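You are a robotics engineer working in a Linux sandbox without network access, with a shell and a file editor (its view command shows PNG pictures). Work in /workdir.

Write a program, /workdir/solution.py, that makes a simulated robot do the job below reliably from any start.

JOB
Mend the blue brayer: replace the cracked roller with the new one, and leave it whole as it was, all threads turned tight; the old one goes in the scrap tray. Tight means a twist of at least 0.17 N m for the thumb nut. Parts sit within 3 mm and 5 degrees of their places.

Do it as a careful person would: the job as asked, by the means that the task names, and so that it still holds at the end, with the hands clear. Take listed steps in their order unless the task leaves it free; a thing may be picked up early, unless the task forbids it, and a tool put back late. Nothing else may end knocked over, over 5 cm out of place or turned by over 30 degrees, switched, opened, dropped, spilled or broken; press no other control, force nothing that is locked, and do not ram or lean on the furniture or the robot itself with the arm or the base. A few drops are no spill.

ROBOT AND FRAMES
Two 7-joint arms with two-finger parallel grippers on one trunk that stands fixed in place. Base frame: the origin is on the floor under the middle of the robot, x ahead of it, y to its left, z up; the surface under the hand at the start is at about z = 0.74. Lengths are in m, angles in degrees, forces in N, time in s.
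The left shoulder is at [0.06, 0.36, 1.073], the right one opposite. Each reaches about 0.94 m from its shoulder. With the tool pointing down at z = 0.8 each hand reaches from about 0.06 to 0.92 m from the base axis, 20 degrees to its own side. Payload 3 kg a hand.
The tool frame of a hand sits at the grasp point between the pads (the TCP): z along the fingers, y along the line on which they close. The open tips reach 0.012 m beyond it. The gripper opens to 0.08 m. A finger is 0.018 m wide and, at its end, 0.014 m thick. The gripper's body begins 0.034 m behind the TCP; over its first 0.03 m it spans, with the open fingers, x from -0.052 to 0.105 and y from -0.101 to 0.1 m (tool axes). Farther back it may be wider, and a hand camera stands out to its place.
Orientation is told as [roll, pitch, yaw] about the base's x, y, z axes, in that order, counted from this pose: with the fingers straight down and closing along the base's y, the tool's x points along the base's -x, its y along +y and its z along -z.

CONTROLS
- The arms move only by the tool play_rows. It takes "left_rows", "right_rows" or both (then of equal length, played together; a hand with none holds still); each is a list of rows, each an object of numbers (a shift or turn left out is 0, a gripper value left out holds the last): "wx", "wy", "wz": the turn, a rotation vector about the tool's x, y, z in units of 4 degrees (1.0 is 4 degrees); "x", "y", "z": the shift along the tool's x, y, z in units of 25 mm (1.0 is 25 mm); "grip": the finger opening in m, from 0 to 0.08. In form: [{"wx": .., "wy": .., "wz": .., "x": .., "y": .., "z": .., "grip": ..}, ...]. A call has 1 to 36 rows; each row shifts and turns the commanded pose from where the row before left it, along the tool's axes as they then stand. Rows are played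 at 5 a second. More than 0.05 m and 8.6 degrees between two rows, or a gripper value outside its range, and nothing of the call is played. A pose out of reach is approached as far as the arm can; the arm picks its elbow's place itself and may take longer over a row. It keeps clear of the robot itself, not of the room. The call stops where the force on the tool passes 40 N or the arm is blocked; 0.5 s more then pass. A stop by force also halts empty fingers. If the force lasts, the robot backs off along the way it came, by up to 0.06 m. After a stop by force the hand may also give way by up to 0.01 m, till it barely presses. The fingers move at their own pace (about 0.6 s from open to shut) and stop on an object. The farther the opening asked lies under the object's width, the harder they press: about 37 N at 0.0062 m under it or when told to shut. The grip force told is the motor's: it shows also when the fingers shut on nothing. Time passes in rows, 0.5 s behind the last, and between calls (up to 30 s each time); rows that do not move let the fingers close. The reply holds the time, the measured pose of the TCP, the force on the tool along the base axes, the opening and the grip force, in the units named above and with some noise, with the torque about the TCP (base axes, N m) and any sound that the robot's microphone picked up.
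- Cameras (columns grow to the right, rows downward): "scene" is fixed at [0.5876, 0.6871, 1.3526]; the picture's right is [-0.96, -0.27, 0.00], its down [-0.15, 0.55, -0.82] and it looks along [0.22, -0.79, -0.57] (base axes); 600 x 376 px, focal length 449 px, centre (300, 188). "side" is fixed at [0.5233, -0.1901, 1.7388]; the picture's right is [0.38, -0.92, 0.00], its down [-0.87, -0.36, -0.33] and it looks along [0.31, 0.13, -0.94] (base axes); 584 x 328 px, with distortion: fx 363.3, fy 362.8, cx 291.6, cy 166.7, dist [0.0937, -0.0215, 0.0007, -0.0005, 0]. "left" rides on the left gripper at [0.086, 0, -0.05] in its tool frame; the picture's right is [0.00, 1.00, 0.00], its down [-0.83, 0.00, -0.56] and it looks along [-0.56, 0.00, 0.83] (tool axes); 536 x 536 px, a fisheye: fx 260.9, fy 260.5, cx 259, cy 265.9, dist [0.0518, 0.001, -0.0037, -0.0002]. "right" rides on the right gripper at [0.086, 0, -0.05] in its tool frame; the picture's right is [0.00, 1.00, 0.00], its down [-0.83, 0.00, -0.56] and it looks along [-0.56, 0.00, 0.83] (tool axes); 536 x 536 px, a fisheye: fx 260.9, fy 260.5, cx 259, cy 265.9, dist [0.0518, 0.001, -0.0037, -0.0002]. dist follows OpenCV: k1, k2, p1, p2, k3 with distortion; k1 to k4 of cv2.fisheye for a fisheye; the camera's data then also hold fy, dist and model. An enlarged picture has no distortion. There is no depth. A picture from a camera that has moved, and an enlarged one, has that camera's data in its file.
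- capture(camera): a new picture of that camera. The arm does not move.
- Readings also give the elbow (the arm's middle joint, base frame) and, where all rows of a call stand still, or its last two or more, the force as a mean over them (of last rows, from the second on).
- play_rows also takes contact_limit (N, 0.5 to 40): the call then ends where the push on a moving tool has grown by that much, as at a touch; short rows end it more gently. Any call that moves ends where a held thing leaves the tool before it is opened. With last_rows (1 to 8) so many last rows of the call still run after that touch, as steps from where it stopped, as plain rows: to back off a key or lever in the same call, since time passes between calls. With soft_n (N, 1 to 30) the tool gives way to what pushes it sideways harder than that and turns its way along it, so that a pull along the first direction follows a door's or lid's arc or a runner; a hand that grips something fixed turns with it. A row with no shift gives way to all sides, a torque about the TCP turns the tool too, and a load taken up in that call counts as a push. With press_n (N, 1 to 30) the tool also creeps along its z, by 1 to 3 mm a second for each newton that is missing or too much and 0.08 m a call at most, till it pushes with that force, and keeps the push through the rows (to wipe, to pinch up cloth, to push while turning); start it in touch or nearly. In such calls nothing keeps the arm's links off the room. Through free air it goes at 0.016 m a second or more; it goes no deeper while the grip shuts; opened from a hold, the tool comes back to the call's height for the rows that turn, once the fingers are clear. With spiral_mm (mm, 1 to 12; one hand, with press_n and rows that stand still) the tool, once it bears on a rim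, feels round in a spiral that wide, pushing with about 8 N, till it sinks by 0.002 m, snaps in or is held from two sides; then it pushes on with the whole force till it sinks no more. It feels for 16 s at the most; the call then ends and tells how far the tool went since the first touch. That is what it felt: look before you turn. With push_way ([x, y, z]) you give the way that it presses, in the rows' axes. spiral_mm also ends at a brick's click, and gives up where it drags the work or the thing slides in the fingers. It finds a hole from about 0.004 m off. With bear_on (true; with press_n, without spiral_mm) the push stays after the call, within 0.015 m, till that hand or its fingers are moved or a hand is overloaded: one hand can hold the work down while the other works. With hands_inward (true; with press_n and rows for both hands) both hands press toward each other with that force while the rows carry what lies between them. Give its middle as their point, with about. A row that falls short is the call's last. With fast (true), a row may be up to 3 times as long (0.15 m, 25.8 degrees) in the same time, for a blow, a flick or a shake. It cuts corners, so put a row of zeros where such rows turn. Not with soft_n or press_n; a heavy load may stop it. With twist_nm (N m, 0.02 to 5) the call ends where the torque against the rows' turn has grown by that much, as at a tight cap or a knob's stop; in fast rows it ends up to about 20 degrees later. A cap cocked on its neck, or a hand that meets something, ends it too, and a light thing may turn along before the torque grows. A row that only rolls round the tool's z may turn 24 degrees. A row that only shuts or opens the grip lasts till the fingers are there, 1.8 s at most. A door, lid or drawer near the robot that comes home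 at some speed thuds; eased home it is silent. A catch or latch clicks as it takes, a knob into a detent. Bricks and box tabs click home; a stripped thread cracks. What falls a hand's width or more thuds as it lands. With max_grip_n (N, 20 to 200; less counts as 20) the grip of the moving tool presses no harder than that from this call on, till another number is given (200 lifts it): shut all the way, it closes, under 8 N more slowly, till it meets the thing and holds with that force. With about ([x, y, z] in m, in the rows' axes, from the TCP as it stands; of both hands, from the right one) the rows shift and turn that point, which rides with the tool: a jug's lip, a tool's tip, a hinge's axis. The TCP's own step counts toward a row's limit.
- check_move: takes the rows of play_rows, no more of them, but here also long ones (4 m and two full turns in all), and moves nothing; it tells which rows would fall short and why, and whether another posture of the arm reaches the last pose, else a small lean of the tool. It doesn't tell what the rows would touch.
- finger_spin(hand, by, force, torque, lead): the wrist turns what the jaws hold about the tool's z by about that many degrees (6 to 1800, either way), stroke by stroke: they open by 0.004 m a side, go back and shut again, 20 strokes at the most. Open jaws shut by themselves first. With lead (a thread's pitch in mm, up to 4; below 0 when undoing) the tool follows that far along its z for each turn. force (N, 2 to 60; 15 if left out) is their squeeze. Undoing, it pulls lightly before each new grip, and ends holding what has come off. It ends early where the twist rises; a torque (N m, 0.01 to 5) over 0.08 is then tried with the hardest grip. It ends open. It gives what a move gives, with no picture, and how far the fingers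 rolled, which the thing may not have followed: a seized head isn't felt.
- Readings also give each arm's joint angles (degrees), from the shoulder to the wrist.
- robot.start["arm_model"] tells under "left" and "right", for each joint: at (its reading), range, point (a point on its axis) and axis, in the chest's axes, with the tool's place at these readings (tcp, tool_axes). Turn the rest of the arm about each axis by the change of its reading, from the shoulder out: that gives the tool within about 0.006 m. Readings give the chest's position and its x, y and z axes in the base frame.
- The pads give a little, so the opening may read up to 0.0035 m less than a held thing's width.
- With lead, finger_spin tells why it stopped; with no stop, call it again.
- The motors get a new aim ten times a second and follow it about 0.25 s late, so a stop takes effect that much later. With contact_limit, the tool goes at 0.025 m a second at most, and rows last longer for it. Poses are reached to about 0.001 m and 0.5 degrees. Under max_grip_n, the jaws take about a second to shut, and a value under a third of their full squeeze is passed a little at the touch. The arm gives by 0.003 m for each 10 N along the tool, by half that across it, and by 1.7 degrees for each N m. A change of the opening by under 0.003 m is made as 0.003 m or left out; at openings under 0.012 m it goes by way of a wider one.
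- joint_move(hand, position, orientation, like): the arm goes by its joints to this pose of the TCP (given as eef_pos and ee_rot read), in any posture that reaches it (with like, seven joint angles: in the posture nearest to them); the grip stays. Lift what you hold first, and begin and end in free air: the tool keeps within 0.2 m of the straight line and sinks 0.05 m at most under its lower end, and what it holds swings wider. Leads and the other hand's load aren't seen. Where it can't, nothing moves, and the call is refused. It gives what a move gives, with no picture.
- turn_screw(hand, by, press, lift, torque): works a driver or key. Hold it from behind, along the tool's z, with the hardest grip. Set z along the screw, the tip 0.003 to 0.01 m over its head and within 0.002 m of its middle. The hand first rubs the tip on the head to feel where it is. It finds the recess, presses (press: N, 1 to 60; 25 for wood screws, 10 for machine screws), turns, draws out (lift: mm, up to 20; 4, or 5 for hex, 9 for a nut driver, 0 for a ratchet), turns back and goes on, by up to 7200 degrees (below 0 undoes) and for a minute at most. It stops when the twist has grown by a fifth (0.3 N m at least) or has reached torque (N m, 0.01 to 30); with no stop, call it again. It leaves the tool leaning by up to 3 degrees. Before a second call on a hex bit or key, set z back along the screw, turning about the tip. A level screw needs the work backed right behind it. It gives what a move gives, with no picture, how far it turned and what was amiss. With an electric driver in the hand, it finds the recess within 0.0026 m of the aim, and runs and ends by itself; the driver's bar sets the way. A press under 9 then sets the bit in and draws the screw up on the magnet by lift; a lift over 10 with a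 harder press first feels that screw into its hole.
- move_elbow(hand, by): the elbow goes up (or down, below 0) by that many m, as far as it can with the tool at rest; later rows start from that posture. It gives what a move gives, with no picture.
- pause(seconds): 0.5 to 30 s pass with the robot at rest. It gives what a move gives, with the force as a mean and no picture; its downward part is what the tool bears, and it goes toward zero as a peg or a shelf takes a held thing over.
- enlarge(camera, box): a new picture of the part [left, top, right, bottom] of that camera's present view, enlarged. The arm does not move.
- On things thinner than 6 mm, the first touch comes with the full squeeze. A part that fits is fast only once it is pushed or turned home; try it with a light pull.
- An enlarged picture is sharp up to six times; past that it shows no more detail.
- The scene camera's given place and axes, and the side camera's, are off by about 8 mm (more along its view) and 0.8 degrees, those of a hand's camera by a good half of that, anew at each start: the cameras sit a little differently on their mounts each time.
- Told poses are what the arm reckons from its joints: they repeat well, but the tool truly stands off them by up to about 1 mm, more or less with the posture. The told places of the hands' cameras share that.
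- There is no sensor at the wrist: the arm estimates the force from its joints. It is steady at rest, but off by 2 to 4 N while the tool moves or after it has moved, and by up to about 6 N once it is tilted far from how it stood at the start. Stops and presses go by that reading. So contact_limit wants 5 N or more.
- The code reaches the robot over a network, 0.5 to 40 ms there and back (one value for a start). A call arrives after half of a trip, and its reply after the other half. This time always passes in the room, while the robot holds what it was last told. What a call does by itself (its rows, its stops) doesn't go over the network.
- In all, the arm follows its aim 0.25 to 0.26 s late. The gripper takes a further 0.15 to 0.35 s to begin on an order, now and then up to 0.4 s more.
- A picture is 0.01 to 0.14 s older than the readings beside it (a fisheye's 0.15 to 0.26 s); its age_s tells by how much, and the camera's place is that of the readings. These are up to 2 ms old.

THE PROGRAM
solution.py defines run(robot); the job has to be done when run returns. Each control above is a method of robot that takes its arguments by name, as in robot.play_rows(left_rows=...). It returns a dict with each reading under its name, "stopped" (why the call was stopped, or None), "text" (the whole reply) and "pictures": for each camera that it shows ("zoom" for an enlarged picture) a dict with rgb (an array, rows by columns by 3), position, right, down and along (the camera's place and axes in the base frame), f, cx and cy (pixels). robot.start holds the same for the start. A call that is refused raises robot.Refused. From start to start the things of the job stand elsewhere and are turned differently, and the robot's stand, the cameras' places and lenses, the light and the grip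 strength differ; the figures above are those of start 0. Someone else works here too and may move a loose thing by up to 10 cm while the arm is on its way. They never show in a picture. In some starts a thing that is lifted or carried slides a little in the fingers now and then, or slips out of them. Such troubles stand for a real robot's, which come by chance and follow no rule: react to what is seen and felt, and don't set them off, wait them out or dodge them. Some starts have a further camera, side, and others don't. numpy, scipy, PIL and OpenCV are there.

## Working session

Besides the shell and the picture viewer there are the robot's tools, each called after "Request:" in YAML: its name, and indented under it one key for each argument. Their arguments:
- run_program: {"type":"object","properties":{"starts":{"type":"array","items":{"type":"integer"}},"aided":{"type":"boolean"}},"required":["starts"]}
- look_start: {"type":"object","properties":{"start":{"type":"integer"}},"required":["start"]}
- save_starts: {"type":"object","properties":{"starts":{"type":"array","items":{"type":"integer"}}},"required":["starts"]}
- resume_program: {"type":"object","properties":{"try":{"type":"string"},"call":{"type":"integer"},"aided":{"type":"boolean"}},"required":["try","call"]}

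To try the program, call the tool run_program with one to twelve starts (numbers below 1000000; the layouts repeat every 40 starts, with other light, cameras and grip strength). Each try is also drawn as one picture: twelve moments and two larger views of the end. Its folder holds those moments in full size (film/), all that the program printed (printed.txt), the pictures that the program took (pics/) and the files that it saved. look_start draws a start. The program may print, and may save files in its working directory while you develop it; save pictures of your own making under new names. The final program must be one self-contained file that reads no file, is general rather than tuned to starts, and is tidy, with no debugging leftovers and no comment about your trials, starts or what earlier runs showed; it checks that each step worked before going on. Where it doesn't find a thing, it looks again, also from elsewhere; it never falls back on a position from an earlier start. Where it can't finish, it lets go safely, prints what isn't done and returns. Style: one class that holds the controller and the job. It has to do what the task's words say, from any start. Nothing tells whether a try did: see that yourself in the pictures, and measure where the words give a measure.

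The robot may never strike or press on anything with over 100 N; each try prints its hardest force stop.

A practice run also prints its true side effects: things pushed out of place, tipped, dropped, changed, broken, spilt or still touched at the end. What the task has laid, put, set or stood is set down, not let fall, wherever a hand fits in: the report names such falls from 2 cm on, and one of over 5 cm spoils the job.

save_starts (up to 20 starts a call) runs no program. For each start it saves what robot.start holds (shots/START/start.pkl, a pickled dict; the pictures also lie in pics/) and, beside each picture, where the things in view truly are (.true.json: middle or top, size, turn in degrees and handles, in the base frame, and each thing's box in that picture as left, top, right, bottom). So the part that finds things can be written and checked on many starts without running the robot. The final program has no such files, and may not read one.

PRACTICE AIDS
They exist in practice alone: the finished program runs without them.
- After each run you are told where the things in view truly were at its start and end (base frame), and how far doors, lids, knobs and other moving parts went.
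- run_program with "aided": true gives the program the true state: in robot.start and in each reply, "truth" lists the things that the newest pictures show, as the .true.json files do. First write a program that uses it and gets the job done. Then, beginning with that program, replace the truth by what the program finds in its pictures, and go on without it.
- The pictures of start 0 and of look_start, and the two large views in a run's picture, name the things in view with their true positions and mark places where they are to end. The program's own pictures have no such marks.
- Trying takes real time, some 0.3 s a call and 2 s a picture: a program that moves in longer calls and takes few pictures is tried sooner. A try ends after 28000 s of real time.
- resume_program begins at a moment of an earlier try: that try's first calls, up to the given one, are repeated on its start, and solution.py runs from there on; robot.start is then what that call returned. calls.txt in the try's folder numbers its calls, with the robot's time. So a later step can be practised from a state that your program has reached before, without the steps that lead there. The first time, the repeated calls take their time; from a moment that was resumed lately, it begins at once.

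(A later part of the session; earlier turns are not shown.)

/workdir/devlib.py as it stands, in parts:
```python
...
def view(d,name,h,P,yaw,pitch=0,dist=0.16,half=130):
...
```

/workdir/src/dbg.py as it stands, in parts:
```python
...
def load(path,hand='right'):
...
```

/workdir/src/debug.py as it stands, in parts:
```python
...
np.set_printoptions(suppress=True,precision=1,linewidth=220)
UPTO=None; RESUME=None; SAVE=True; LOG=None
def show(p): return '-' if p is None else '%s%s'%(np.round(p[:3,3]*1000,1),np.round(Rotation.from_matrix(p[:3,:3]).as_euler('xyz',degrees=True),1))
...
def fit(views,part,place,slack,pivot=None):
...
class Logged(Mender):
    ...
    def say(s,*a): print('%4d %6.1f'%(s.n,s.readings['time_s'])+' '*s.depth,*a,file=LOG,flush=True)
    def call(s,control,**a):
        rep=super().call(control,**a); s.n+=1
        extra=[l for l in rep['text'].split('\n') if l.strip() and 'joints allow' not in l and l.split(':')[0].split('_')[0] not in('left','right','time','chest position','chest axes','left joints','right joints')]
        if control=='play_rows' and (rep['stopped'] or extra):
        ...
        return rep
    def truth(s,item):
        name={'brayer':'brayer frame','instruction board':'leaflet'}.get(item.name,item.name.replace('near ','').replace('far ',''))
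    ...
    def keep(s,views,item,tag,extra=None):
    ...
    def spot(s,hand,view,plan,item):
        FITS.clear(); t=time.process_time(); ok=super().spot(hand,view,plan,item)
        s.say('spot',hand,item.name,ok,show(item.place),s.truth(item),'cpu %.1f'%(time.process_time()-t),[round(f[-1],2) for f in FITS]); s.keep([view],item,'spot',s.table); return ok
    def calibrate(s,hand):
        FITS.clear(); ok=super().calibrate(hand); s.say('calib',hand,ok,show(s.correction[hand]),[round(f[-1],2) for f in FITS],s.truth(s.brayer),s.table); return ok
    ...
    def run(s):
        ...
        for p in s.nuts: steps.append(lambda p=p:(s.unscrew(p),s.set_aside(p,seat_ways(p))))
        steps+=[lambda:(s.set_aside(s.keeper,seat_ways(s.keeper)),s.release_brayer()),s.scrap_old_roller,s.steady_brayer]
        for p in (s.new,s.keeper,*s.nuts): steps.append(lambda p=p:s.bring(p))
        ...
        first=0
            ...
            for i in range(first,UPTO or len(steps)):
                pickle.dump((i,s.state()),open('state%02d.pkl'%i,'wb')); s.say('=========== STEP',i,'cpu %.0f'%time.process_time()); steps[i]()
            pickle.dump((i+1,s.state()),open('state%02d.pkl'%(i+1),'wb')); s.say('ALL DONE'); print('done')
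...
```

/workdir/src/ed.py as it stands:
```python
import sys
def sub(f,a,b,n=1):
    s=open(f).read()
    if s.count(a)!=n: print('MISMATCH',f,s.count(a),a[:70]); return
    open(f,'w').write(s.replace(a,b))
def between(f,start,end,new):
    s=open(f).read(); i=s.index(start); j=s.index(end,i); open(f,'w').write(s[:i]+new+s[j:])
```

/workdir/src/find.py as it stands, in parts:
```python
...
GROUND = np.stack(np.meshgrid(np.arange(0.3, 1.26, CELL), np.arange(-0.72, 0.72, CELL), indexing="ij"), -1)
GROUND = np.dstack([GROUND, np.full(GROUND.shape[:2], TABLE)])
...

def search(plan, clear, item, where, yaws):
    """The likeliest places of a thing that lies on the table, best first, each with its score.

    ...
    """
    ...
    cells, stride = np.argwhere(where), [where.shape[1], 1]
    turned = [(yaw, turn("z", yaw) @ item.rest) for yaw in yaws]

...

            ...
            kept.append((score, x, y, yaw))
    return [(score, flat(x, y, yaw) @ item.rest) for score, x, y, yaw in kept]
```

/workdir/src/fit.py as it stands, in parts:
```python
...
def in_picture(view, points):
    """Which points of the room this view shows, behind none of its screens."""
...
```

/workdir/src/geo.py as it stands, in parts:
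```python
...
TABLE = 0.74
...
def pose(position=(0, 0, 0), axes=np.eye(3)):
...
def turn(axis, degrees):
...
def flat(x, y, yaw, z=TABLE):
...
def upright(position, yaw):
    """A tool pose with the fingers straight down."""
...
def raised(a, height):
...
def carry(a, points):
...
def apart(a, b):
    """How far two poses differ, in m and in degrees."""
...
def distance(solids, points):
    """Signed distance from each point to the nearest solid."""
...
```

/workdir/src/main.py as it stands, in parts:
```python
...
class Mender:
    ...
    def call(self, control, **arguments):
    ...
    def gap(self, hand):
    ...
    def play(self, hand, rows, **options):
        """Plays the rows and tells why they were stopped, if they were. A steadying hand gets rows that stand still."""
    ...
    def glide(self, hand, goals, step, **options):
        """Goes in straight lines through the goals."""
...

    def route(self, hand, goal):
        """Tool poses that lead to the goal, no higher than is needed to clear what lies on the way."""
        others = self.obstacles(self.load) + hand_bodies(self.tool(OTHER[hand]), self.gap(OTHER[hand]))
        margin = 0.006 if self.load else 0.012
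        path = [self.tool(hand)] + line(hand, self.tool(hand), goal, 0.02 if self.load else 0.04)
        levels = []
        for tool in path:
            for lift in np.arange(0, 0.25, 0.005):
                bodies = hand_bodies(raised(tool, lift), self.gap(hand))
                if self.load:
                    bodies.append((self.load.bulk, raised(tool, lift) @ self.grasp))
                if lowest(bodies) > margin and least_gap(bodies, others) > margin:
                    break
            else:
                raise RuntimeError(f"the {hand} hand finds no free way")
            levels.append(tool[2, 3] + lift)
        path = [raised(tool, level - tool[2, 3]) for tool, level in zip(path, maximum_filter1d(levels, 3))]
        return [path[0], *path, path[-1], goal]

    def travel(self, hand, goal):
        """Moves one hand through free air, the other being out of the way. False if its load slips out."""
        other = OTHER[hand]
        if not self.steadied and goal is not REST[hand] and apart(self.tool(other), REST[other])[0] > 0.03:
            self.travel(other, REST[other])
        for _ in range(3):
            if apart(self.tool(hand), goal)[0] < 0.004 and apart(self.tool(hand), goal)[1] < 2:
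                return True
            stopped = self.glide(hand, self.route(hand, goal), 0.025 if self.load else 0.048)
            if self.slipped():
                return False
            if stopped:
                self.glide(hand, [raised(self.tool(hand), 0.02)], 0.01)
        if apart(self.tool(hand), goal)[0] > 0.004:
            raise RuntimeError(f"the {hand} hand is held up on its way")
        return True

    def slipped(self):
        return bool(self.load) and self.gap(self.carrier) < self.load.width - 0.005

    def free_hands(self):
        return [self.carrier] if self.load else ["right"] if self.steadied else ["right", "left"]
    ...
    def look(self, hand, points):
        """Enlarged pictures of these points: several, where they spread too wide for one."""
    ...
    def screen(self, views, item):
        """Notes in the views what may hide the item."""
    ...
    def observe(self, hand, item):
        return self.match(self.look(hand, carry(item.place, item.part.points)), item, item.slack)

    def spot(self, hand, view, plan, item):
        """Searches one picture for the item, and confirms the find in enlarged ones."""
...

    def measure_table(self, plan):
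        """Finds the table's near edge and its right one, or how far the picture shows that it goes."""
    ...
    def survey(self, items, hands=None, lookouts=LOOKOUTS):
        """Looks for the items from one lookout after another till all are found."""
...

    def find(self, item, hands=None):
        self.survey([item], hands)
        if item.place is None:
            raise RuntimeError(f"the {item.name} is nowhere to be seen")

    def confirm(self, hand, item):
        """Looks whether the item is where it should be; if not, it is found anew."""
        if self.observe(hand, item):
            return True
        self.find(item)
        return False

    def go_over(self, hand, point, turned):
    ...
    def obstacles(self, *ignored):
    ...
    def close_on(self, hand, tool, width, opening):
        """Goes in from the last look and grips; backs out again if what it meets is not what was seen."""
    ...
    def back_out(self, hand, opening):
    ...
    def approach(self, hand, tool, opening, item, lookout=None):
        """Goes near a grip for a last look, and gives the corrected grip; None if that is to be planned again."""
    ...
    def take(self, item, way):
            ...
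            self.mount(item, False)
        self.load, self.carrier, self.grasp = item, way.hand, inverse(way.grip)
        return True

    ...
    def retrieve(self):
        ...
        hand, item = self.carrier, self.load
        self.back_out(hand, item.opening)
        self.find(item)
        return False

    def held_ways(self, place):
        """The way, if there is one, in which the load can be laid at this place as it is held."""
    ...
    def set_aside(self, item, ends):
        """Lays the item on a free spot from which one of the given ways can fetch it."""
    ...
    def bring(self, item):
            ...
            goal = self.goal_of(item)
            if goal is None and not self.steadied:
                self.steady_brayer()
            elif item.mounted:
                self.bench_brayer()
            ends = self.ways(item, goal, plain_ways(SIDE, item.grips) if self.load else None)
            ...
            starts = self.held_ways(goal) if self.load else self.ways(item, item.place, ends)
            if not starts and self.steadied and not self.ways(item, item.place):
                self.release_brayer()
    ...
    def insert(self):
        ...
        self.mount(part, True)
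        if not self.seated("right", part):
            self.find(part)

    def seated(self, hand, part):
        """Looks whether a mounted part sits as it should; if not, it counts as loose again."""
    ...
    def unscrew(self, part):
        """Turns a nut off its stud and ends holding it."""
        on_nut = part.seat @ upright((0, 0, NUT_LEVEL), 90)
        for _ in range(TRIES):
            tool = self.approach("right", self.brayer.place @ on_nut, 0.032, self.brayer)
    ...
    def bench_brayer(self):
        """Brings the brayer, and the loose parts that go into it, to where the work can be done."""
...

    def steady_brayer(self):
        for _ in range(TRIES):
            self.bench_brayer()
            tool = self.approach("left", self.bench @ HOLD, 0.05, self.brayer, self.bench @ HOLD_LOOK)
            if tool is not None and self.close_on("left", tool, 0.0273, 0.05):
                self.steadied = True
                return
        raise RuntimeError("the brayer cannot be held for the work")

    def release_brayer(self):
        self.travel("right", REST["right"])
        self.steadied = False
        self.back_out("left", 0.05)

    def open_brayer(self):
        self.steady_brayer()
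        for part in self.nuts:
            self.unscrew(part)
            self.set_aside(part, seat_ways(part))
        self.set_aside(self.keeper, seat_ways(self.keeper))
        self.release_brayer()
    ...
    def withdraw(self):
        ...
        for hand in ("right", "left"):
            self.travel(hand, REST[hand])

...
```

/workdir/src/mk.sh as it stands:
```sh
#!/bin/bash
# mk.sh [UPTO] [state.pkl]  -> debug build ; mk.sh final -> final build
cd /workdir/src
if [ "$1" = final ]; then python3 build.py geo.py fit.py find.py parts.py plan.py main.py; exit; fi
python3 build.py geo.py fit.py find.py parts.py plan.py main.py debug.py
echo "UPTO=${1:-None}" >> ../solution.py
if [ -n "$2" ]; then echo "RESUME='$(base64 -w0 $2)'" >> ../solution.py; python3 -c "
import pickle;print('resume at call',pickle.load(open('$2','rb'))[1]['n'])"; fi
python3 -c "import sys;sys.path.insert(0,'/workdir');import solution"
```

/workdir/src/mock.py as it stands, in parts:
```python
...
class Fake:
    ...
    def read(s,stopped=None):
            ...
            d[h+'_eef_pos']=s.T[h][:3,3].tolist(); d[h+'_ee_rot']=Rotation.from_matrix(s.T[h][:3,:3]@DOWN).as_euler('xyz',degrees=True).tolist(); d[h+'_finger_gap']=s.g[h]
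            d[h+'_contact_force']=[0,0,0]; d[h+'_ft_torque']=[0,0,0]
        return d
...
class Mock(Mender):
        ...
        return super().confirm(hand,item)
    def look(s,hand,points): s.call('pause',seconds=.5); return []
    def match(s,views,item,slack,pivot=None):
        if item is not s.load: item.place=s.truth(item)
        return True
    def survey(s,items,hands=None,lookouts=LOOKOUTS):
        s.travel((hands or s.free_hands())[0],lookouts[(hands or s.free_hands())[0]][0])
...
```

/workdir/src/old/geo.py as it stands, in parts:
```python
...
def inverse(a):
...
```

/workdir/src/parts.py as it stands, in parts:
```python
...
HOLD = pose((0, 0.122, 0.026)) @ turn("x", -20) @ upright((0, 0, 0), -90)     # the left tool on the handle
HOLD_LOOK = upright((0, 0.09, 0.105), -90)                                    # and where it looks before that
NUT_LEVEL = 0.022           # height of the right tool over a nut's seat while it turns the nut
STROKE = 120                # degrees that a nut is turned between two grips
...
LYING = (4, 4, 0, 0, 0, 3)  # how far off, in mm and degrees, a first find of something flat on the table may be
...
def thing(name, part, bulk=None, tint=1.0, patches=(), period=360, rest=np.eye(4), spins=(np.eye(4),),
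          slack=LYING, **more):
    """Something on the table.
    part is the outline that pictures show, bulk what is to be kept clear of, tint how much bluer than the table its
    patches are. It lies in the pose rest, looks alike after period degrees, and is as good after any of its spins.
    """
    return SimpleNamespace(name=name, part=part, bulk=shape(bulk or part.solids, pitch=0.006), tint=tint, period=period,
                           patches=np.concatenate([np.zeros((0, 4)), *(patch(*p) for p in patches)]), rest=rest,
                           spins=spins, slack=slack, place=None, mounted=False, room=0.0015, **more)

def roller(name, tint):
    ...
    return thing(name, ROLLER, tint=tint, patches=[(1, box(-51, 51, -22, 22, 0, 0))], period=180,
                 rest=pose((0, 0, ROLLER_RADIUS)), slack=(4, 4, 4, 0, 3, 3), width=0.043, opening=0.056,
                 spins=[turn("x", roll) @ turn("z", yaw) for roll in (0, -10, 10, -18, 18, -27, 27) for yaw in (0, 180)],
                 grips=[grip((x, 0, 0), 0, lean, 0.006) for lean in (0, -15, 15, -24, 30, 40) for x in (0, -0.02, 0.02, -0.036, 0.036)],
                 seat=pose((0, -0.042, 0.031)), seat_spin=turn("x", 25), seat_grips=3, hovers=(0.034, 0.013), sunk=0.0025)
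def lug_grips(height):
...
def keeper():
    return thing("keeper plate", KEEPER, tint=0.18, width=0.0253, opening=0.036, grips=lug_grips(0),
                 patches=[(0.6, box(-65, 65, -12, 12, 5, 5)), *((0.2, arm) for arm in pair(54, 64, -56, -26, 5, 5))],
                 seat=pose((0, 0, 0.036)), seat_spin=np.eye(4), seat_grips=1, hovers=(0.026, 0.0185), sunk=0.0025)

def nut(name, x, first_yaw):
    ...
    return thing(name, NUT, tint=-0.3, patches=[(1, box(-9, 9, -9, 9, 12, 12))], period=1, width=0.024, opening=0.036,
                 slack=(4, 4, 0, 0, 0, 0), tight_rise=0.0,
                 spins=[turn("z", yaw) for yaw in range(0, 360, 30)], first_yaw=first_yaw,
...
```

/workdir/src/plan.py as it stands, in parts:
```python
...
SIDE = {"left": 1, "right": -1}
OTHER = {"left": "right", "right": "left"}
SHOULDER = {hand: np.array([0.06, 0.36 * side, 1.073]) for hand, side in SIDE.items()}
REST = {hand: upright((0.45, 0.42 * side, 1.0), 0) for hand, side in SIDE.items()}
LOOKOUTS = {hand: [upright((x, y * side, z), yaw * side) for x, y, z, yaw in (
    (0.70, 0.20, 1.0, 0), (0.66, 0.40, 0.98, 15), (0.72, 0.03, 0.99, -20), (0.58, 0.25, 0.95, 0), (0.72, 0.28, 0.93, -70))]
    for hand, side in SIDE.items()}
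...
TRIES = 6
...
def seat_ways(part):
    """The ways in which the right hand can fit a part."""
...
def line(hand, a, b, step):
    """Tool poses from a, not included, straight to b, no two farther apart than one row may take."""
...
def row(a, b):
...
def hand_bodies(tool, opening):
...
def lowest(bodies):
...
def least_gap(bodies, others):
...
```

```bash
cd /workdir/runs; for d in 028_*; do echo $d $(stat -c '%y' $d/state00.pkl $d/log.txt $d/film.png | cut -c12-19); done; ls 028_start131/pics | tail -12; cd ../src; python3 - <<'E'
import pickle
for n in (157,122,126):
  for k in (2,4,8):
    r=pickle.load(open(f'../runs/028_start{n}/state{k:02d}.pkl','rb'))[1]['readings']
    print(n,k,'L',r['left_joint angles'],r['left_elbow'],'R',r['right_joint angles'],r['right_elbow'],r['right_eef_pos'])
E
```

```text
028_start122 09:32:28 09:47:07 00:00:00
028_start124 09:32:48 09:59:52 00:00:00
028_start126 09:32:48 09:57:56 00:00:00
028_start131 09:32:46 09:53:59 00:00:00
028_start138 09:32:28 09:58:48 00:00:00
028_start139 09:32:49 09:58:20 00:00:00
028_start157 09:32:28 09:47:03 00:00:00
028_start160 09:32:28 09:59:34 00:00:00
505_zoom.json
505_zoom.png
510_zoom.json
510_zoom.png
522_right.json
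522_right.png
525_right.json
525_right.png
528_right.json
528_right.png
531_right.json
531_right.png
157 2 L [13.1, 43.2, 3.7, 104.6, 33.2, 30.9, -103.1] [0.328, 0.292, 1.2469] R [-13.6, -21.0, 4.9, 152.2, 2.2, 48.6, -10.8] [0.0258, -0.3448, 1.397] [0.4513, -0.4206, 0.9996]
157 4 L [13.5, 43.2, 3.4, 104.6, 33.9, 30.8, -103.6] [0.328, 0.291, 1.2469] R [-7.8, 43.7, 26.1, 102.5, -27.7, 40.2, 63.2] [0.3339, -0.3611, 1.2499] [0.6821, -0.1752, 0.7983]
157 8 L [10.7, 43.1, 5.7, 104.6, 31.6, 31.5, -102.8] [0.3301, 0.3009, 1.2479] R [-121.6, -51.9, 139.3, 95.3, 74.2, 53.6, -19.9] [0.256, -0.144, 1.2189] [0.6721, -0.0304, 0.8154]
122 2 L [24.2, 54.4, 10.4, 85.1, 18.1, 35.3, -84.3] [0.331, 0.2219, 1.1909] R [-40.9, -24.8, 32.6, 151.6, 16.7, 51.1, -21.5] [0.0371, -0.2809, 1.3889] [0.4496, -0.4193, 1.0005]
122 4 L [23.6, 54.2, 11.0, 85.1, 17.3, 35.4, -84.0] [0.3319, 0.224, 1.1922] R [-20.8, 27.1, 17.5, 129.6, -18.2, 25.2, 11.9] [0.269, -0.4131, 1.3179] [0.5931, -0.3732, 0.7997]
122 8 L [16.3, 56.4, 19.9, 84.8, 5.2, 34.7, -77.8] [0.3462, 0.2469, 1.183] R [-126.6, -39.1, 132.4, 120.2, 77.1, 51.2, -35.7] [0.253, -0.201, 1.2828] [0.6235, -0.2458, 0.8201]
126 2 L [24.4, 49.5, 8.5, 93.8, 23.7, 32.9, -90.4] [0.322, 0.2281, 1.2161] R [-20.7, -21.5, 12.1, 152.2, 6.0, 49.2, -13.1] [0.0281, -0.329, 1.397] [0.4495, -0.4197, 0.9992]
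126 4 L [23.9, 49.2, 9.2, 93.9, 22.8, 33.1, -90.0] [0.3221, 0.2301, 1.218] R [0.2, 26.1, -4.4, 129.5, 5.1, 24.4, 21.5] [0.273, -0.365, 1.3209] [0.5938, -0.4037, 0.7992]
126 8 L [0.9, 57.3, 34.7, 93.3, -15.9, 32.8, -68.6] [0.362, 0.3079, 1.187] R [-1.2, 24.5, 16.4, 131.6, 49.5, 20.4, -20.6] [0.2631, -0.341, 1.328] [0.5776, -0.2101, 0.8155]
```

View /workdir/runs/028_start157/film.png

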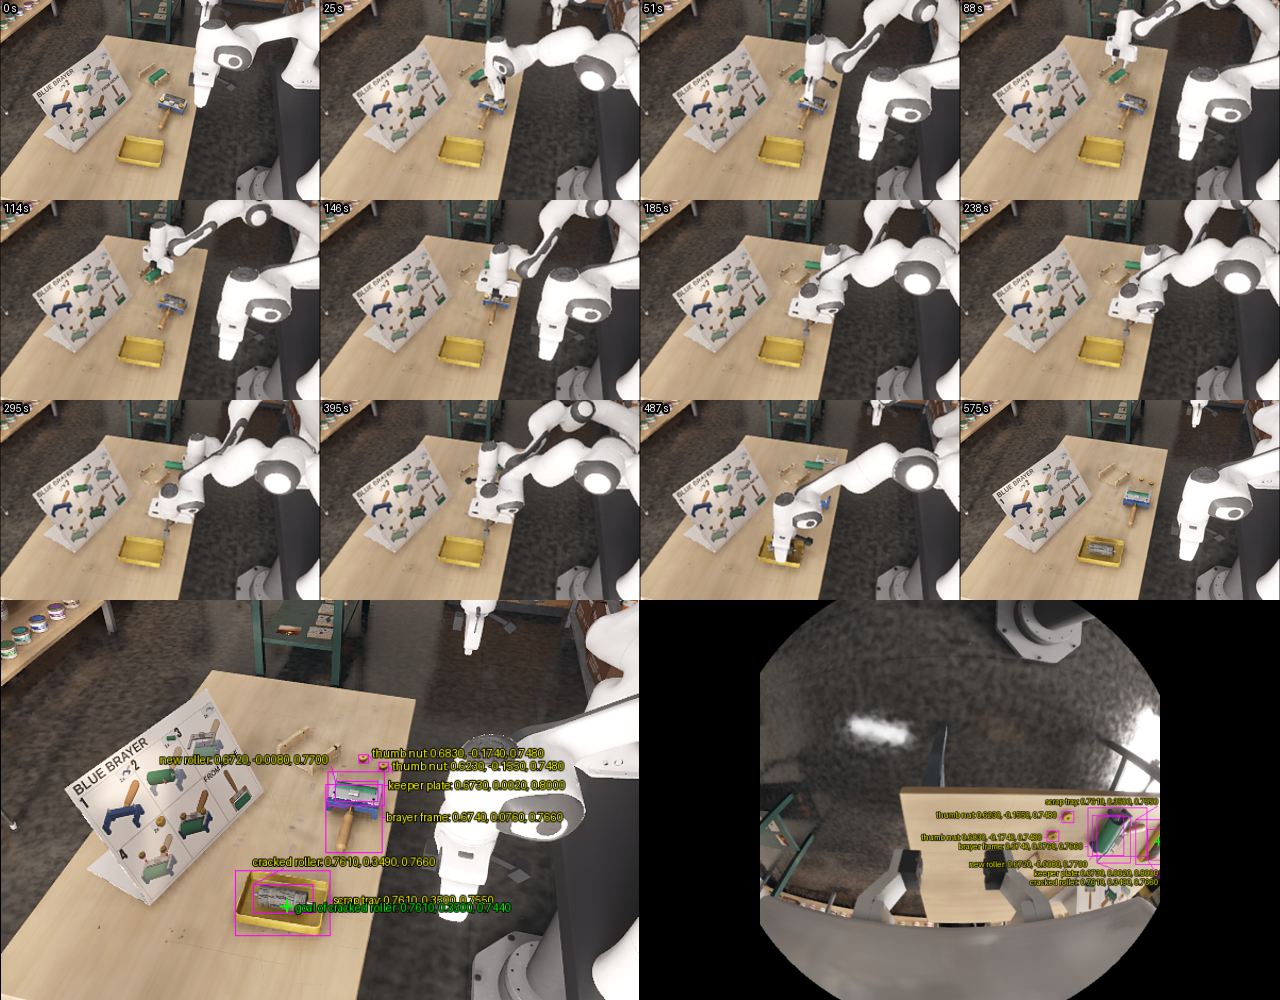

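```bash
cd /workdir/src; cp main.py old/main_028.py; python3 - <<'E'
from ed import *
f='main.py'
# posture
sub('plan.py','REST = {hand: upright((0.45, 0.42 * side, 1.0), 0) for hand, side in SIDE.items()}',
 'REST = {hand: upright((0.62, 0.48 * side, 0.95), 0) for hand, side in SIDE.items()}\nPOSTURE = [-12, 12, 0, 118, 0, 48, -12]        # the joints at rest, with the elbow straight up')
sub('plan.py','(0.58, 0.25, 0.95, 0)','(0.62, 0.25, 0.93, 0)')
between(f,'    def route(self','    def slipped','''    def route(self, hand, goal):
        """Tool poses that lead to the goal, no higher than is needed to clear what lies on the way."""
        others = self.obstacles(self.load) + hand_bodies(self.tool(OTHER[hand]), self.gap(OTHER[hand]))
        path = [self.tool(hand)] + line(hand, self.tool(hand), goal, 0.015 if self.load else 0.04)
        if self.load:
            path[1:-1] = [raised(tool, min(path[0][2, 3], goal[2, 3]) - tool[2, 3]) for tool in path[1:-1]]
        levels = []
        for tool in path:
            for lift in np.arange(0, 0.25, 0.004):
                bodies = hand_bodies(raised(tool, lift), self.gap(hand))
                if self.load:
                    bodies.append((self.load.bulk, raised(tool, lift) @ self.grasp))
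                if lowest(bodies) > 0.009 and least_gap(bodies, others) > (0.007 if self.load else 0.012):
                    break
            else:
                raise RuntimeError(f"the {hand} hand finds no free way")
            levels.append(tool[2, 3] + lift)
        path = [raised(tool, level - tool[2, 3]) for tool, level in zip(path, maximum_filter1d(levels, 3))]
        return [*path, goal]

    def follow(self, hand, goal):
        """Moves one hand through free air. False if its load slips out."""
        for _ in range(3):
            if apart(self.tool(hand), goal)[0] < 0.004 and apart(self.tool(hand), goal)[1] < 2:
                return True
            stopped = self.glide(hand, self.route(hand, goal), 0.016 if self.load else 0.048)
            if self.slipped():
                return False
            if stopped:
                self.glide(hand, [raised(self.tool(hand), 0.02)], 0.01)
        if apart(self.tool(hand), goal)[0] > 0.004:
            raise RuntimeError(f"the {hand} hand is held up on its way")
        return True

    def swivel(self, hand):
        return abs(self.readings[hand + "_joint angles"][2])

    def rest(self, hand):
        """Takes a hand out of the way and sets its elbow upright, which strays as the arm moves about."""
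        self.follow(hand, REST[hand])
        if self.swivel(hand) > 15:
            self.call("joint_move", hand=hand, position=REST[hand][:3, 3].tolist(), orientation=[0, 0, 0], like=POSTURE)

    def travel(self, hand, goal):
        """Moves one hand with the other out of the way. False if its load slips out."""
        if not self.load and not self.steadied:
            self.rest(OTHER[hand])
        if not self.load and self.swivel(hand) > 50:
            self.rest(hand)
        return self.follow(hand, goal)

''')
sub(f,'''        self.travel("right", REST["right"])
''','''        self.rest("right")
''')
sub(f,'            self.travel(hand, REST[hand])','            self.follow(hand, REST[hand])')
# fallen parts
sub('find.py','def search(plan, clear, item, where, yaws):','def search(plan, clear, item, where, yaws, level):')
sub('find.py','"""The likeliest places of a thing that lies on the table, best first, each with its score.','"""The likeliest places of a thing that lies at this level over the table, best first, each with its score.')
sub('find.py','turn("z", yaw) @ item.rest) for yaw','flat(0, 0, yaw, level) @ item.rest) for yaw')
sub('find.py','flat(x, y, yaw) @ item.rest) for score','flat(x, y, yaw, TABLE + level) @ item.rest) for score')
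between(f,'    def spot(self','    def measure_table','''    def candidates(self, view, plan, item, level):
        """Scored places where one picture may show the item, lying so high over the table."""
        eye = view.camera[:3, 3]
        lifted = GROUND + (eye - GROUND) * (level + 0.007) / (eye[2] - TABLE)
        clear = minimum_filter(in_picture(view, lifted.reshape(-1, 3)).reshape(plan.seen.shape), 3)
        where = maximum_filter(clear, 15) & (GROUND[..., 0] > self.table["front"]) & (GROUND[..., 0] < 1.08)
        where &= (GROUND[..., 1] > self.table["right"] - 0.1) & (GROUND[..., 1] < 0.55)
        if level:
            tops = [distance(body.solids, carry(inverse(at), GROUND + (0, 0, level))) for body, at in self.obstacles(item)]
            where &= np.min(tops, axis=0) < 0.025
        step = math.degrees(0.0055 / item.part.bounds.half.max())
        yaws = np.arange(-50, 50, step) if item is self.board else np.arange(0, item.period, step)
        return search(plan, clear, item, where, yaws, level)

    def spot(self, hand, view, plan, item):
        """Searches one picture for the item, and confirms the find in enlarged ones."""
        self.screen([view], item)
        if item.fallen:
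            return self.spot_fallen(hand, view, plan, item)
        finds = [(score, *fit([view], item.part, place, 1.5 * np.array(item.slack)))
                 for score, place in self.candidates(view, plan, item, 0) if score > (0.9 if len(item.patches) else 0.2)]
        for _, item.place, share in sorted(finds, key=lambda find: -find[0] - 2 * find[2])[:3]:
            if share > 0.5 if item is self.board else self.observe(hand, item):
                return True
        item.place = None
        return False

    def spot_fallen(self, hand, view, plan, item):
        """Searches one picture for a part that may lie on other things, and any way up."""
        finds = [find for level in (0, 0.022, 0.042) for find in self.candidates(view, plan, item, level)[:3]]
        best = 0.55
        for score, place in sorted(finds, key=lambda find: -find[0])[:5]:
            if score > 0.7:
                views = self.look(hand, carry(place, item.part.points))
                self.screen(views, item)
                for lie in item.lies:
                    at, share = fit(views, item.part, place @ lie, 1.5 * np.array(item.fallen_slack))
                    at, share = fit(views, item.part, at, item.fallen_slack)
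                    body = [(item.bulk, at)]
                    if share > best and abs(min(lowest(body), least_gap(body, self.obstacles(item)))) < 0.008:
                        item.place, best = at, share
        return item.place is not None

''')
sub(f,'''item.part.points)), item, item.slack)''','''item.part.points)), item,
                          item.fallen_slack if item.fallen else item.slack)''')
between(f,'    def find(self','    def confirm','''    def find(self, item, hands=None):
        """Looks for the item from all lookouts; a part that is not found upright on the table counts as fallen."""
        if item.fallen and self.steadied:
            self.release_brayer()
        self.survey([item], hands)
        if item.place is None and item.lies and not item.fallen:
            item.fallen = True
            self.find(item)
        if item.place is None:
            raise RuntimeError(f"the {item.name} is nowhere to be seen")

''')
sub(f,'''        self.back_out(hand, item.opening)
        self.find(item)
        return False
''','''        self.back_out(hand, item.opening)
        item.fallen = bool(item.lies)
        self.find(item)
        return False
''')
sub(f,'''        self.load, self.carrier, self.grasp = item, way.hand, inverse(way.grip)
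''','''        self.load, self.carrier, self.grasp, item.fallen = item, way.hand, inverse(way.grip), False
''')
sub(f,'''        on_nut = part.seat @ upright((0, 0, NUT_LEVEL), 90)
''','''        self.steady_brayer()
        on_nut = part.seat @ upright((0, 0, NUT_LEVEL), 90)
''')
sub(f,'''    def steady_brayer(self):
        for _ in range(TRIES):
            self.bench_brayer()
            tool = self.approach("left", self.bench @ HOLD, 0.05, self.brayer, self.bench @ HOLD_LOOK)
            if tool is not None and self.close_on("left", tool, 0.0273, 0.05):
                self.steadied = True
                return
        raise RuntimeError("the brayer cannot be held for the work")

    def release_brayer(self):
        self.rest("right")
        self.steadied = False
        self.back_out("left", 0.05)
''','''    def steady_brayer(self):
        for _ in range(TRIES):
            if self.steadied:
                return
            self.bench_brayer()
            tool = self.approach("left", self.bench @ HOLD, 0.05, self.brayer, self.bench @ HOLD_LOOK)
            self.steadied = tool is not None and self.close_on("left", tool, 0.0273, 0.05)
        raise RuntimeError("the brayer cannot be held for the work")

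    def release_brayer(self):
        if self.steadied:
            self.rest("right")
            self.steadied = False
            self.back_out("left", 0.05)
''')
sub(f,'''    def open_brayer(self):
        self.steady_brayer()
''','''    def open_brayer(self):
''')
sub(f,'''        self.set_aside(self.keeper, seat_ways(self.keeper))''','''        self.steady_brayer()
        self.set_aside(self.keeper, seat_ways(self.keeper))''')
sub(f,'if goal is None and not self.steadied:','if goal is None:')
sub(f,'if not starts and self.steadied and not self.ways','if not starts and not self.ways')
p='parts.py'
sub(p,'slack=LYING, **more):','slack=LYING, lies=(), **more):')
sub(p,'place=None, mounted=False,','lies=lies, place=None, mounted=False, fallen=False,')
sub(p,'''and is as good after any of its spins.
''','''and is as good after any of its spins.
    A part that has fallen may have come to rest in any of its lies.
''')
sub(p,'''width=0.043, opening=0.056,
''','''width=0.043, opening=0.056,
                 lies=[turn("y", tilt) for tilt in (0, -18, 18)], fallen_slack=(4, 4, 5, 0, 7, 4),
''')
sub(p,'''opening=0.036, grips=lug_grips(0),
''','''opening=0.036, grips=lug_grips(0),
                 lies=[turn("xy", tilts) for tilts in ((0, 0), (18, 0), (-18, 0), (0, 15), (0, -15))], fallen_slack=(4, 4, 5, 7, 7, 4),
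''')
sub(p,'''tight_rise=0.0,''','''tight_rise=0.0, fallen_slack=(3, 3, 3, 8, 8, 0),
                 lies=[np.eye(4), NUT_ON_HEAD, *(turn("z", yaw) @ NUT_ON_SIDE for yaw in range(0, 360, 30))],''')
sub(p,'''NUT_LEVEL = ''','''NUT_ON_SIDE = pose((-0.008, 0, 0.01275)) @ turn("y", 90)
NUT_ON_HEAD = pose((0, 0, 0.016)) @ turn("y", 180)
NUT_LEVEL = ''')
# mock / debug
sub('mock.py',"d[h+'_contact_force']=[0,0,0];","d[h+'_joint angles']=[0]*7; d[h+'_contact_force']=[0,0,0];")
sub('debug.py',"s.say('=========== STEP',i,'cpu %.0f'%time.process_time())","s.say('=========== STEP',i,'cpu %.0f'%time.process_time(),s.readings['left_joint angles'],s.readings['right_joint angles'])")
sub('debug.py',"lambda:(s.set_aside(s.keeper,","lambda:(s.steady_brayer(),s.set_aside(s.keeper,")
sub('debug.py',"        rep=super().call(control,**a); s.n+=1\n","""        if control=='joint_move': s.say('joint_move',a['hand'],s.readings[a['hand']+'_joint angles'])
        rep=super().call(control,**a); s.n+=1
        if control=='joint_move': s.say('   ->',rep['stopped'],s.readings[a['hand']+'_joint angles'],s.readings[a['hand']+'_eef_pos'])
""")
sub('debug.py',"    def truth(s,item):","""    def follow(s,hand,goal):
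        if CHAOS and s.load and s.load.name.split()[-1] in CHAOS and s.drops.get(s.load.name,0)<CHAOS[s.load.name.split()[-1]] and s.rng.random()<.8:
            s.drops[s.load.name]=s.drops.get(s.load.name,0)+1
            path=[s.tool(hand)]
            for g in s.route(hand,goal): path+=line(hand,path[-1],g,.016)
            rows=[row(a,b) for a,b in zip(path,path[1:])]; k=int(s.rng.integers(2,len(rows)+1)) if len(rows)>2 else len(rows)
            rows=rows[:k+2]; rows[k-1]['grip']=s.load.width+.008
            s.play(hand,rows); s.say('INJECTED slip',k,len(path),show(s.load.place)); s.play(hand,[{'z':-1}]); s.play(hand,[{'grip':0}])
            return False
        return super().follow(hand,goal)
    def truth(s,item):""")
sub('debug.py',"UPTO=None;","CHAOS=None; UPTO=None;")
sub('debug.py',"        first=0\n","        first=0; s.drops={}; s.rng=np.random.default_rng(int(s.readings['pictures']['left']['rgb'].sum()) if 'left' in s.readings.get('pictures',{}) else SEED)\n")
sub('debug.py',"CHAOS=None;","SEED=0; CHAOS=None;")
sub('debug.py',"    def calibrate(s,hand):","""    def look(s,hand,points):
        views=super().look(hand,points); s.looks=getattr(s,'looks',[])+[views]; s.looks=s.looks[-5:]; return views
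    def spot_fallen(s,hand,view,plan,item):
        s.looks=[]; ok=super().spot_fallen(hand,view,plan,item); s.keep([view]+sum(s.looks,[]),item,'fallen',dict(table=s.table,obstacles=s.obstacles(item))); return ok
    def calibrate(s,hand):""")
sub('debug.py',"'cpu %.1f'%(time.process_time()-t),[round(f[-1],2) for f in FITS])","'cpu %.1f'%(time.process_time()-t),sorted([round(f[-1],2) for f in FITS])[::-1][:8])")
E
grep -n "_ee_rot\|joint angles" ../start0/pics/*.json | head -2; bash allmock.sh; grep -vc OK m.txt; grep -v OK m.txt | cut -c1-250; grep reach m.txt | sed 's/B(.*cpu//' | cut -c1-200; sed -n '1p;14p' m.txt
```

```text
0
== 0 B(78,-12,-17) N(94,-28,-37) 62 OK SHIFT[-06 0. 45. ] c1.57 cpu1 r:new(75,-47,0) r:bra(73,-10,10) r:nea(67,-23,29) r:far(69,-29,-30) r:kee(65,-45,89) r:cra(67,11,90) l:cra(81,20,2) r:bra(78,-12,-17) | t 821 cpu [0.1, 6.3, 4.8, 1.1, 0.0]
== 13 B(72,01,-27) N(71,-30,98) 52 OK SHIFT[02 0. 0. ] c64 cpu1 r:new(73,-42,0) r:bra(67,01,19) r:nea(57,-04,0) r:far(65,-12,59) r:kee(57,-24,89) r:cra(57,08,90) l:cra(71,25,3) r:bra(72,01,-27) | t 799 cpu [0.1, 5.9, 8.5, 1.1, 0.0]
```

```bash
cd /workdir/src; python3 - <<'E'
from ed import *
f='main.py'
sub(f,'''        if not self.seated("right", part):
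            self.find(part)
''','''        if not self.seated("right", part):
            part.fallen = True
            self.find(part)
''')
E
./mk.sh; echo "CHAOS={'nut':2,'plate':2,'roller':1}" >> ../solution.py; cat > sum.sh <<'E'
#!/bin/bash
# sum.sh RUN : short digest of the logs of a batch
for d in /workdir/runs/$1_start*; do echo "## $(basename $d) $(grep -c . $d/log.txt)"; grep -E "$2" $d/log.txt | cut -c1-${3:-170}; done
E
chmod +x sum.sh
```

```text
(no output)
```

Request:
run_program:
  starts: [197,162,121,123,128,136,145,154]
  aided: true

```text
start 197: the program ran to its end; ended at 136 s after 105 calls; force stops 0; side effects: none; picture: runs/029_start197/film.png
truly, at the start (base frame, m): brayer frame middle [0.699, 0.109, 0.766], turned -10.0 degrees; new roller middle [0.813, -0.145, 0.768], turned 63.0 degrees; keeper plate middle [0.688, 0.045, 0.786], turned -10.0 degrees; thumb nut middle [0.642, 0.076, 0.789], turned -10.0 degrees; thumb nut middle [0.741, 0.059, 0.789], turned -10.0 degrees; cracked roller middle [0.684, 0.026, 0.77], turned -10.0 degrees; scrap top [0.76, 0.35, 0.744], turned -87.0 degrees; scrap tray middle [0.76, 0.35, 0.755], turned -87.0 degrees
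truly, at the end (base frame, m): brayer frame middle [0.699, 0.109, 0.766], turned -10.0 degrees; new roller middle [0.821, -0.149, 0.768], turned 63.0 degrees; keeper plate middle [0.688, 0.045, 0.786], turned -10.0 degrees; thumb nut middle [0.642, 0.076, 0.789], turned -10.0 degrees; thumb nut middle [0.741, 0.059, 0.789], turned -10.0 degrees; cracked roller middle [0.684, 0.026, 0.77], turned -10.0 degrees; scrap top [0.76, 0.35, 0.744], turned -87.0 degrees; scrap tray middle [0.76, 0.35, 0.755], turned -87.0 degrees; roller cradle middle [0.835, -0.165, 0.758], turned -26.0 degrees
FAILED step 1 call 104 RuntimeError: the new roller would not be set aside

start 162: the program ran to its end; ended at 763 s after 439 calls; force stops 0; side effects: none; picture: runs/029_start162/film.png
truly, at the start (base frame, m): brayer frame middle [0.635, -0.133, 0.766], turned -5.0 degrees; new roller middle [0.82, -0.097, 0.762], turned 105.0 degrees; keeper plate middle [0.629, -0.198, 0.786], turned -5.0 degrees; thumb nut middle [0.581, -0.171, 0.789], turned -5.0 degrees; thumb nut middle [0.681, -0.179, 0.789], turned -5.0 degrees; cracked roller middle [0.628, -0.217, 0.77], turned -5.0 degrees; scrap top [0.71, 0.15, 0.744], turned -87.0 degrees; scrap tray middle [0.71, 0.15, 0.755], turned -87.0 degrees; roller cradle middle [0.71, -0.39, 0.758], turned 0.0 degrees
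truly, at the end (base frame, m): brayer frame middle [0.645, -0.14, 0.766], turned -12.0 degrees; new roller middle [0.735, -0.514, 0.762], turned 0.0 degrees; keeper plate middle [0.607, -0.302, 0.774], turned 35.0 degrees; thumb nut middle [0.734, -0.276, 0.748], turned -101.0 degrees; thumb nut middle [0.593, -0.389, 0.748], turned -50.0 degrees; cracked roller middle [0.627, -0.223, 0.77], turned -12.0 degrees; scrap top [0.71, 0.15, 0.744], turned -87.0 degrees; roller cradle middle [0.71, -0.39, 0.758], turned 0.0 degrees; scrap tray middle [0.71, 0.15, 0.755], turned -87.0 degrees
FAILED step 4 call 438 RuntimeError: the keeper plate would not be set aside

start 121: the program ran to its end; ended at 1391 s after 828 calls; force stops 0; side effects: br frame on the floor; br keeper on the floor; br nut0 on the floor; br nut1 on the floor; br roller on the floor; picture: runs/029_start121/film.png
truly, at the start (base frame, m): brayer frame middle [0.679, 0.139, 0.766], turned -30.0 degrees; new roller middle [0.695, -0.121, 0.77], turned 14.0 degrees; keeper plate middle [0.647, 0.083, 0.786], turned -30.0 degrees; thumb nut middle [0.615, 0.127, 0.789], turned -30.0 degrees; thumb nut middle [0.701, 0.078, 0.789], turned -30.0 degrees; cracked roller middle [0.637, 0.066, 0.77], turned -30.0 degrees; scrap top [0.71, 0.35, 0.744], turned -87.0 degrees; scrap tray middle [0.71, 0.35, 0.755], turned -87.0 degrees; roller cradle middle [0.705, -0.16, 0.758], turned 14.0 degrees
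truly, at the end (base frame, m): brayer frame middle [0.403, -0.05, 0.031], turned -125.0 degrees; new roller middle [0.472, -0.097, 0.025], turned -125.0 degrees; keeper plate middle [0.456, -0.086, 0.01], turned -125.0 degrees; thumb nut middle [0.466, -0.032, 0.008], turned -102.0 degrees; thumb nut middle [0.54, -0.019, 0.008], turned 172.0 degrees; cracked roller middle [0.698, 0.385, 0.766], turned 3.0 degrees; scrap top [0.71, 0.35, 0.744], turned -87.0 degrees; scrap tray middle [0.71, 0.35, 0.755], turned -87.0 degrees; roller cradle middle [0.705, -0.16, 0.758], turned 14.0 degrees
FAILED step 9 call 827 RuntimeError: the near thumb nut would not be set aside

start 123: the program ran to its end; ended at 1007 s after 646 calls; force stops 1, the hardest at 40 N; side effects: none; picture: runs/029_start123/film.png
truly, at the start (base frame, m): brayer frame middle [0.79, -0.031, 0.766], turned -54.0 degrees; new roller middle [0.812, -0.368, 0.768], turned 105.0 degrees; keeper plate middle [0.738, -0.069, 0.786], turned -54.0 degrees; thumb nut middle [0.727, -0.015, 0.789], turned -54.0 degrees; thumb nut middle [0.785, -0.096, 0.789], turned -54.0 degrees; cracked roller middle [0.722, -0.08, 0.77], turned -54.0 degrees; scrap top [0.81, 0.2, 0.744], turned -87.0 degrees; roller cradle middle [0.816, -0.386, 0.758], turned 1.0 degrees; scrap tray middle [0.81, 0.2, 0.755], turned -87.0 degrees
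truly, at the end (base frame, m): 
FAILED step 9 call 645 RuntimeError: the near thumb nut would not be set aside

start 128: the program ran to its end; ended at 801 s after 459 calls; force stops 0; side effects: none; picture: runs/029_start128/film.png
truly, at the start (base frame, m): brayer frame middle [0.742, 0.051, 0.766], turned 46.0 degrees; new roller middle [0.768, -0.231, 0.765], turned 119.0 degrees; keeper plate middle [0.789, 0.006, 0.786], turned 46.0 degrees; thumb nut middle [0.738, -0.014, 0.789], turned 46.0 degrees; thumb nut middle [0.807, 0.057, 0.789], turned 46.0 degrees; cracked roller middle [0.803, -0.008, 0.77], turned 46.0 degrees; scrap top [0.71, 0.25, 0.744], turned -87.0 degrees; roller cradle middle [0.755, -0.325, 0.758], turned -12.0 degrees; scrap tray middle [0.71, 0.25, 0.755], turned -87.0 degrees
truly, at the end (base frame, m): brayer frame middle [0.65, 0.061, 0.766], turned 20.0 degrees; new roller middle [0.768, -0.231, 0.765], turned 119.0 degrees; keeper plate middle [0.672, 0.0, 0.786], turned 20.0 degrees; thumb nut middle [0.572, -0.054, 0.751], turned 137.0 degrees; thumb nut middle [0.712, 0.038, 0.789], turned 20.0 degrees; cracked roller middle [0.678, -0.019, 0.77], turned 20.0 degrees; scrap top [0.71, 0.25, 0.744], turned -87.0 degrees; roller cradle middle [0.755, -0.325, 0.758], turned -12.0 degrees; scrap tray middle [0.71, 0.25, 0.755], turned -87.0 degrees
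FAILED step 2 call 458 RuntimeError: the near thumb nut would not be set aside

start 136: the program ran to its end; ended at 311 s after 172 calls; force stops 0; side effects: none; picture: runs/029_start136/film.png
truly, at the start (base frame, m): brayer frame middle [0.791, 0.068, 0.766], turned -64.0 degrees; new roller middle [0.763, -0.114, 0.77], turned -1.0 degrees; keeper plate middle [0.732, 0.04, 0.786], turned -64.0 degrees; thumb nut middle [0.731, 0.095, 0.789], turned -64.0 degrees; thumb nut middle [0.774, 0.005, 0.789], turned -64.0 degrees; cracked roller middle [0.715, 0.032, 0.77], turned -64.0 degrees; scrap top [0.76, 0.3, 0.744], turned -87.0 degrees; roller cradle middle [0.762, -0.154, 0.758], turned -1.0 degrees; scrap tray middle [0.76, 0.3, 0.755], turned -87.0 degrees
truly, at the end (base frame, m): brayer frame middle [0.69, 0.059, 0.766], turned -9.0 degrees; new roller middle [0.763, -0.114, 0.77], turned -1.0 degrees; keeper plate middle [0.68, -0.004, 0.786], turned -9.0 degrees; thumb nut middle [0.6, -0.105, 0.748], turned -64.0 degrees; thumb nut middle [0.733, 0.01, 0.789], turned -9.0 degrees; cracked roller middle [0.677, -0.024, 0.77], turned -9.0 degrees; scrap top [0.76, 0.3, 0.744], turned -87.0 degrees; scrap tray middle [0.76, 0.3, 0.755], turned -87.0 degrees; roller cradle middle [0.762, -0.154, 0.758], turned -1.0 degrees
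FAILED step 2 call 171 RuntimeError: the near thumb nut would not be set aside

start 145: the program ran to its end; ended at 597 s after 341 calls; force stops 0; side effects: none; picture: runs/029_start145/film.png
truly, at the start (base frame, m): brayer frame middle [0.75, -0.059, 0.766], turned -22.0 degrees; new roller middle [0.579, -0.269, 0.762], turned -74.0 degrees; keeper plate middle [0.725, -0.119, 0.786], turned -22.0 degrees; thumb nut middle [0.688, -0.079, 0.789], turned -22.0 degrees; thumb nut middle [0.78, -0.117, 0.789], turned -22.0 degrees; cracked roller middle [0.718, -0.137, 0.77], turned -22.0 degrees; scrap top [0.71, 0.15, 0.744], turned -87.0 degrees; scrap tray middle [0.71, 0.15, 0.755], turned -87.0 degrees; roller cradle middle [0.71, -0.39, 0.758], turned 0.0 degrees
truly, at the end (base frame, m): brayer frame middle [0.696, -0.137, 0.766], turned -1.0 degrees; new roller middle [0.579, -0.269, 0.762], turned -74.0 degrees; keeper plate middle [0.695, -0.202, 0.786], turned -1.0 degrees; thumb nut middle [0.626, -0.295, 0.751], turned 61.0 degrees; thumb nut middle [0.746, -0.18, 0.789], turned -1.0 degrees; cracked roller middle [0.694, -0.221, 0.77], turned -1.0 degrees; scrap top [0.71, 0.15, 0.744], turned -87.0 degrees; roller cradle middle [0.71, -0.39, 0.758], turned 0.0 degrees; scrap tray middle [0.71, 0.15, 0.755], turned -87.0 degrees
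FAILED step 2 call 340 RuntimeError: the near thumb nut is nowhere to be seen

start 154: the program ran to its end; ended at 1284 s after 811 calls; force stops 0; side effects: none; picture: runs/029_start154/film.png
truly, at the start (base frame, m): brayer frame middle [0.655, 0.037, 0.766], turned 11.0 degrees; new roller middle [0.638, -0.348, 0.768], turned -109.0 degrees; keeper plate middle [0.668, -0.026, 0.786], turned 11.0 degrees; thumb nut middle [0.614, -0.014, 0.789], turned 11.0 degrees; thumb nut middle [0.712, 0.006, 0.789], turned 11.0 degrees; cracked roller middle [0.671, -0.045, 0.77], turned 11.0 degrees; scrap top [0.71, 0.25, 0.744], turned -87.0 degrees; roller cradle middle [0.63, -0.318, 0.758], turned -14.0 degrees; scrap tray middle [0.71, 0.25, 0.755], turned -87.0 degrees
truly, at the end (base frame, m): brayer frame middle [0.64, 0.049, 0.766], turned 22.0 degrees; new roller middle [0.672, -0.028, 0.77], turned -158.0 degrees; keeper plate middle [0.664, -0.01, 0.786], turned 22.0 degrees; thumb nut middle [0.61, -0.009, 0.789], turned 39.0 degrees; thumb nut middle [0.708, -0.013, 0.8], turned 10.0 degrees; cracked roller middle [0.71, 0.247, 0.766], turned -177.0 degrees; scrap top [0.71, 0.25, 0.744], turned -87.0 degrees; roller cradle middle [0.639, -0.313, 0.758], turned -8.0 degrees; scrap tray middle [0.71, 0.25, 0.755], turned -87.0 degrees
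FAILED step 10 call 810 RuntimeError: the far thumb nut is nowhere to be seen
```

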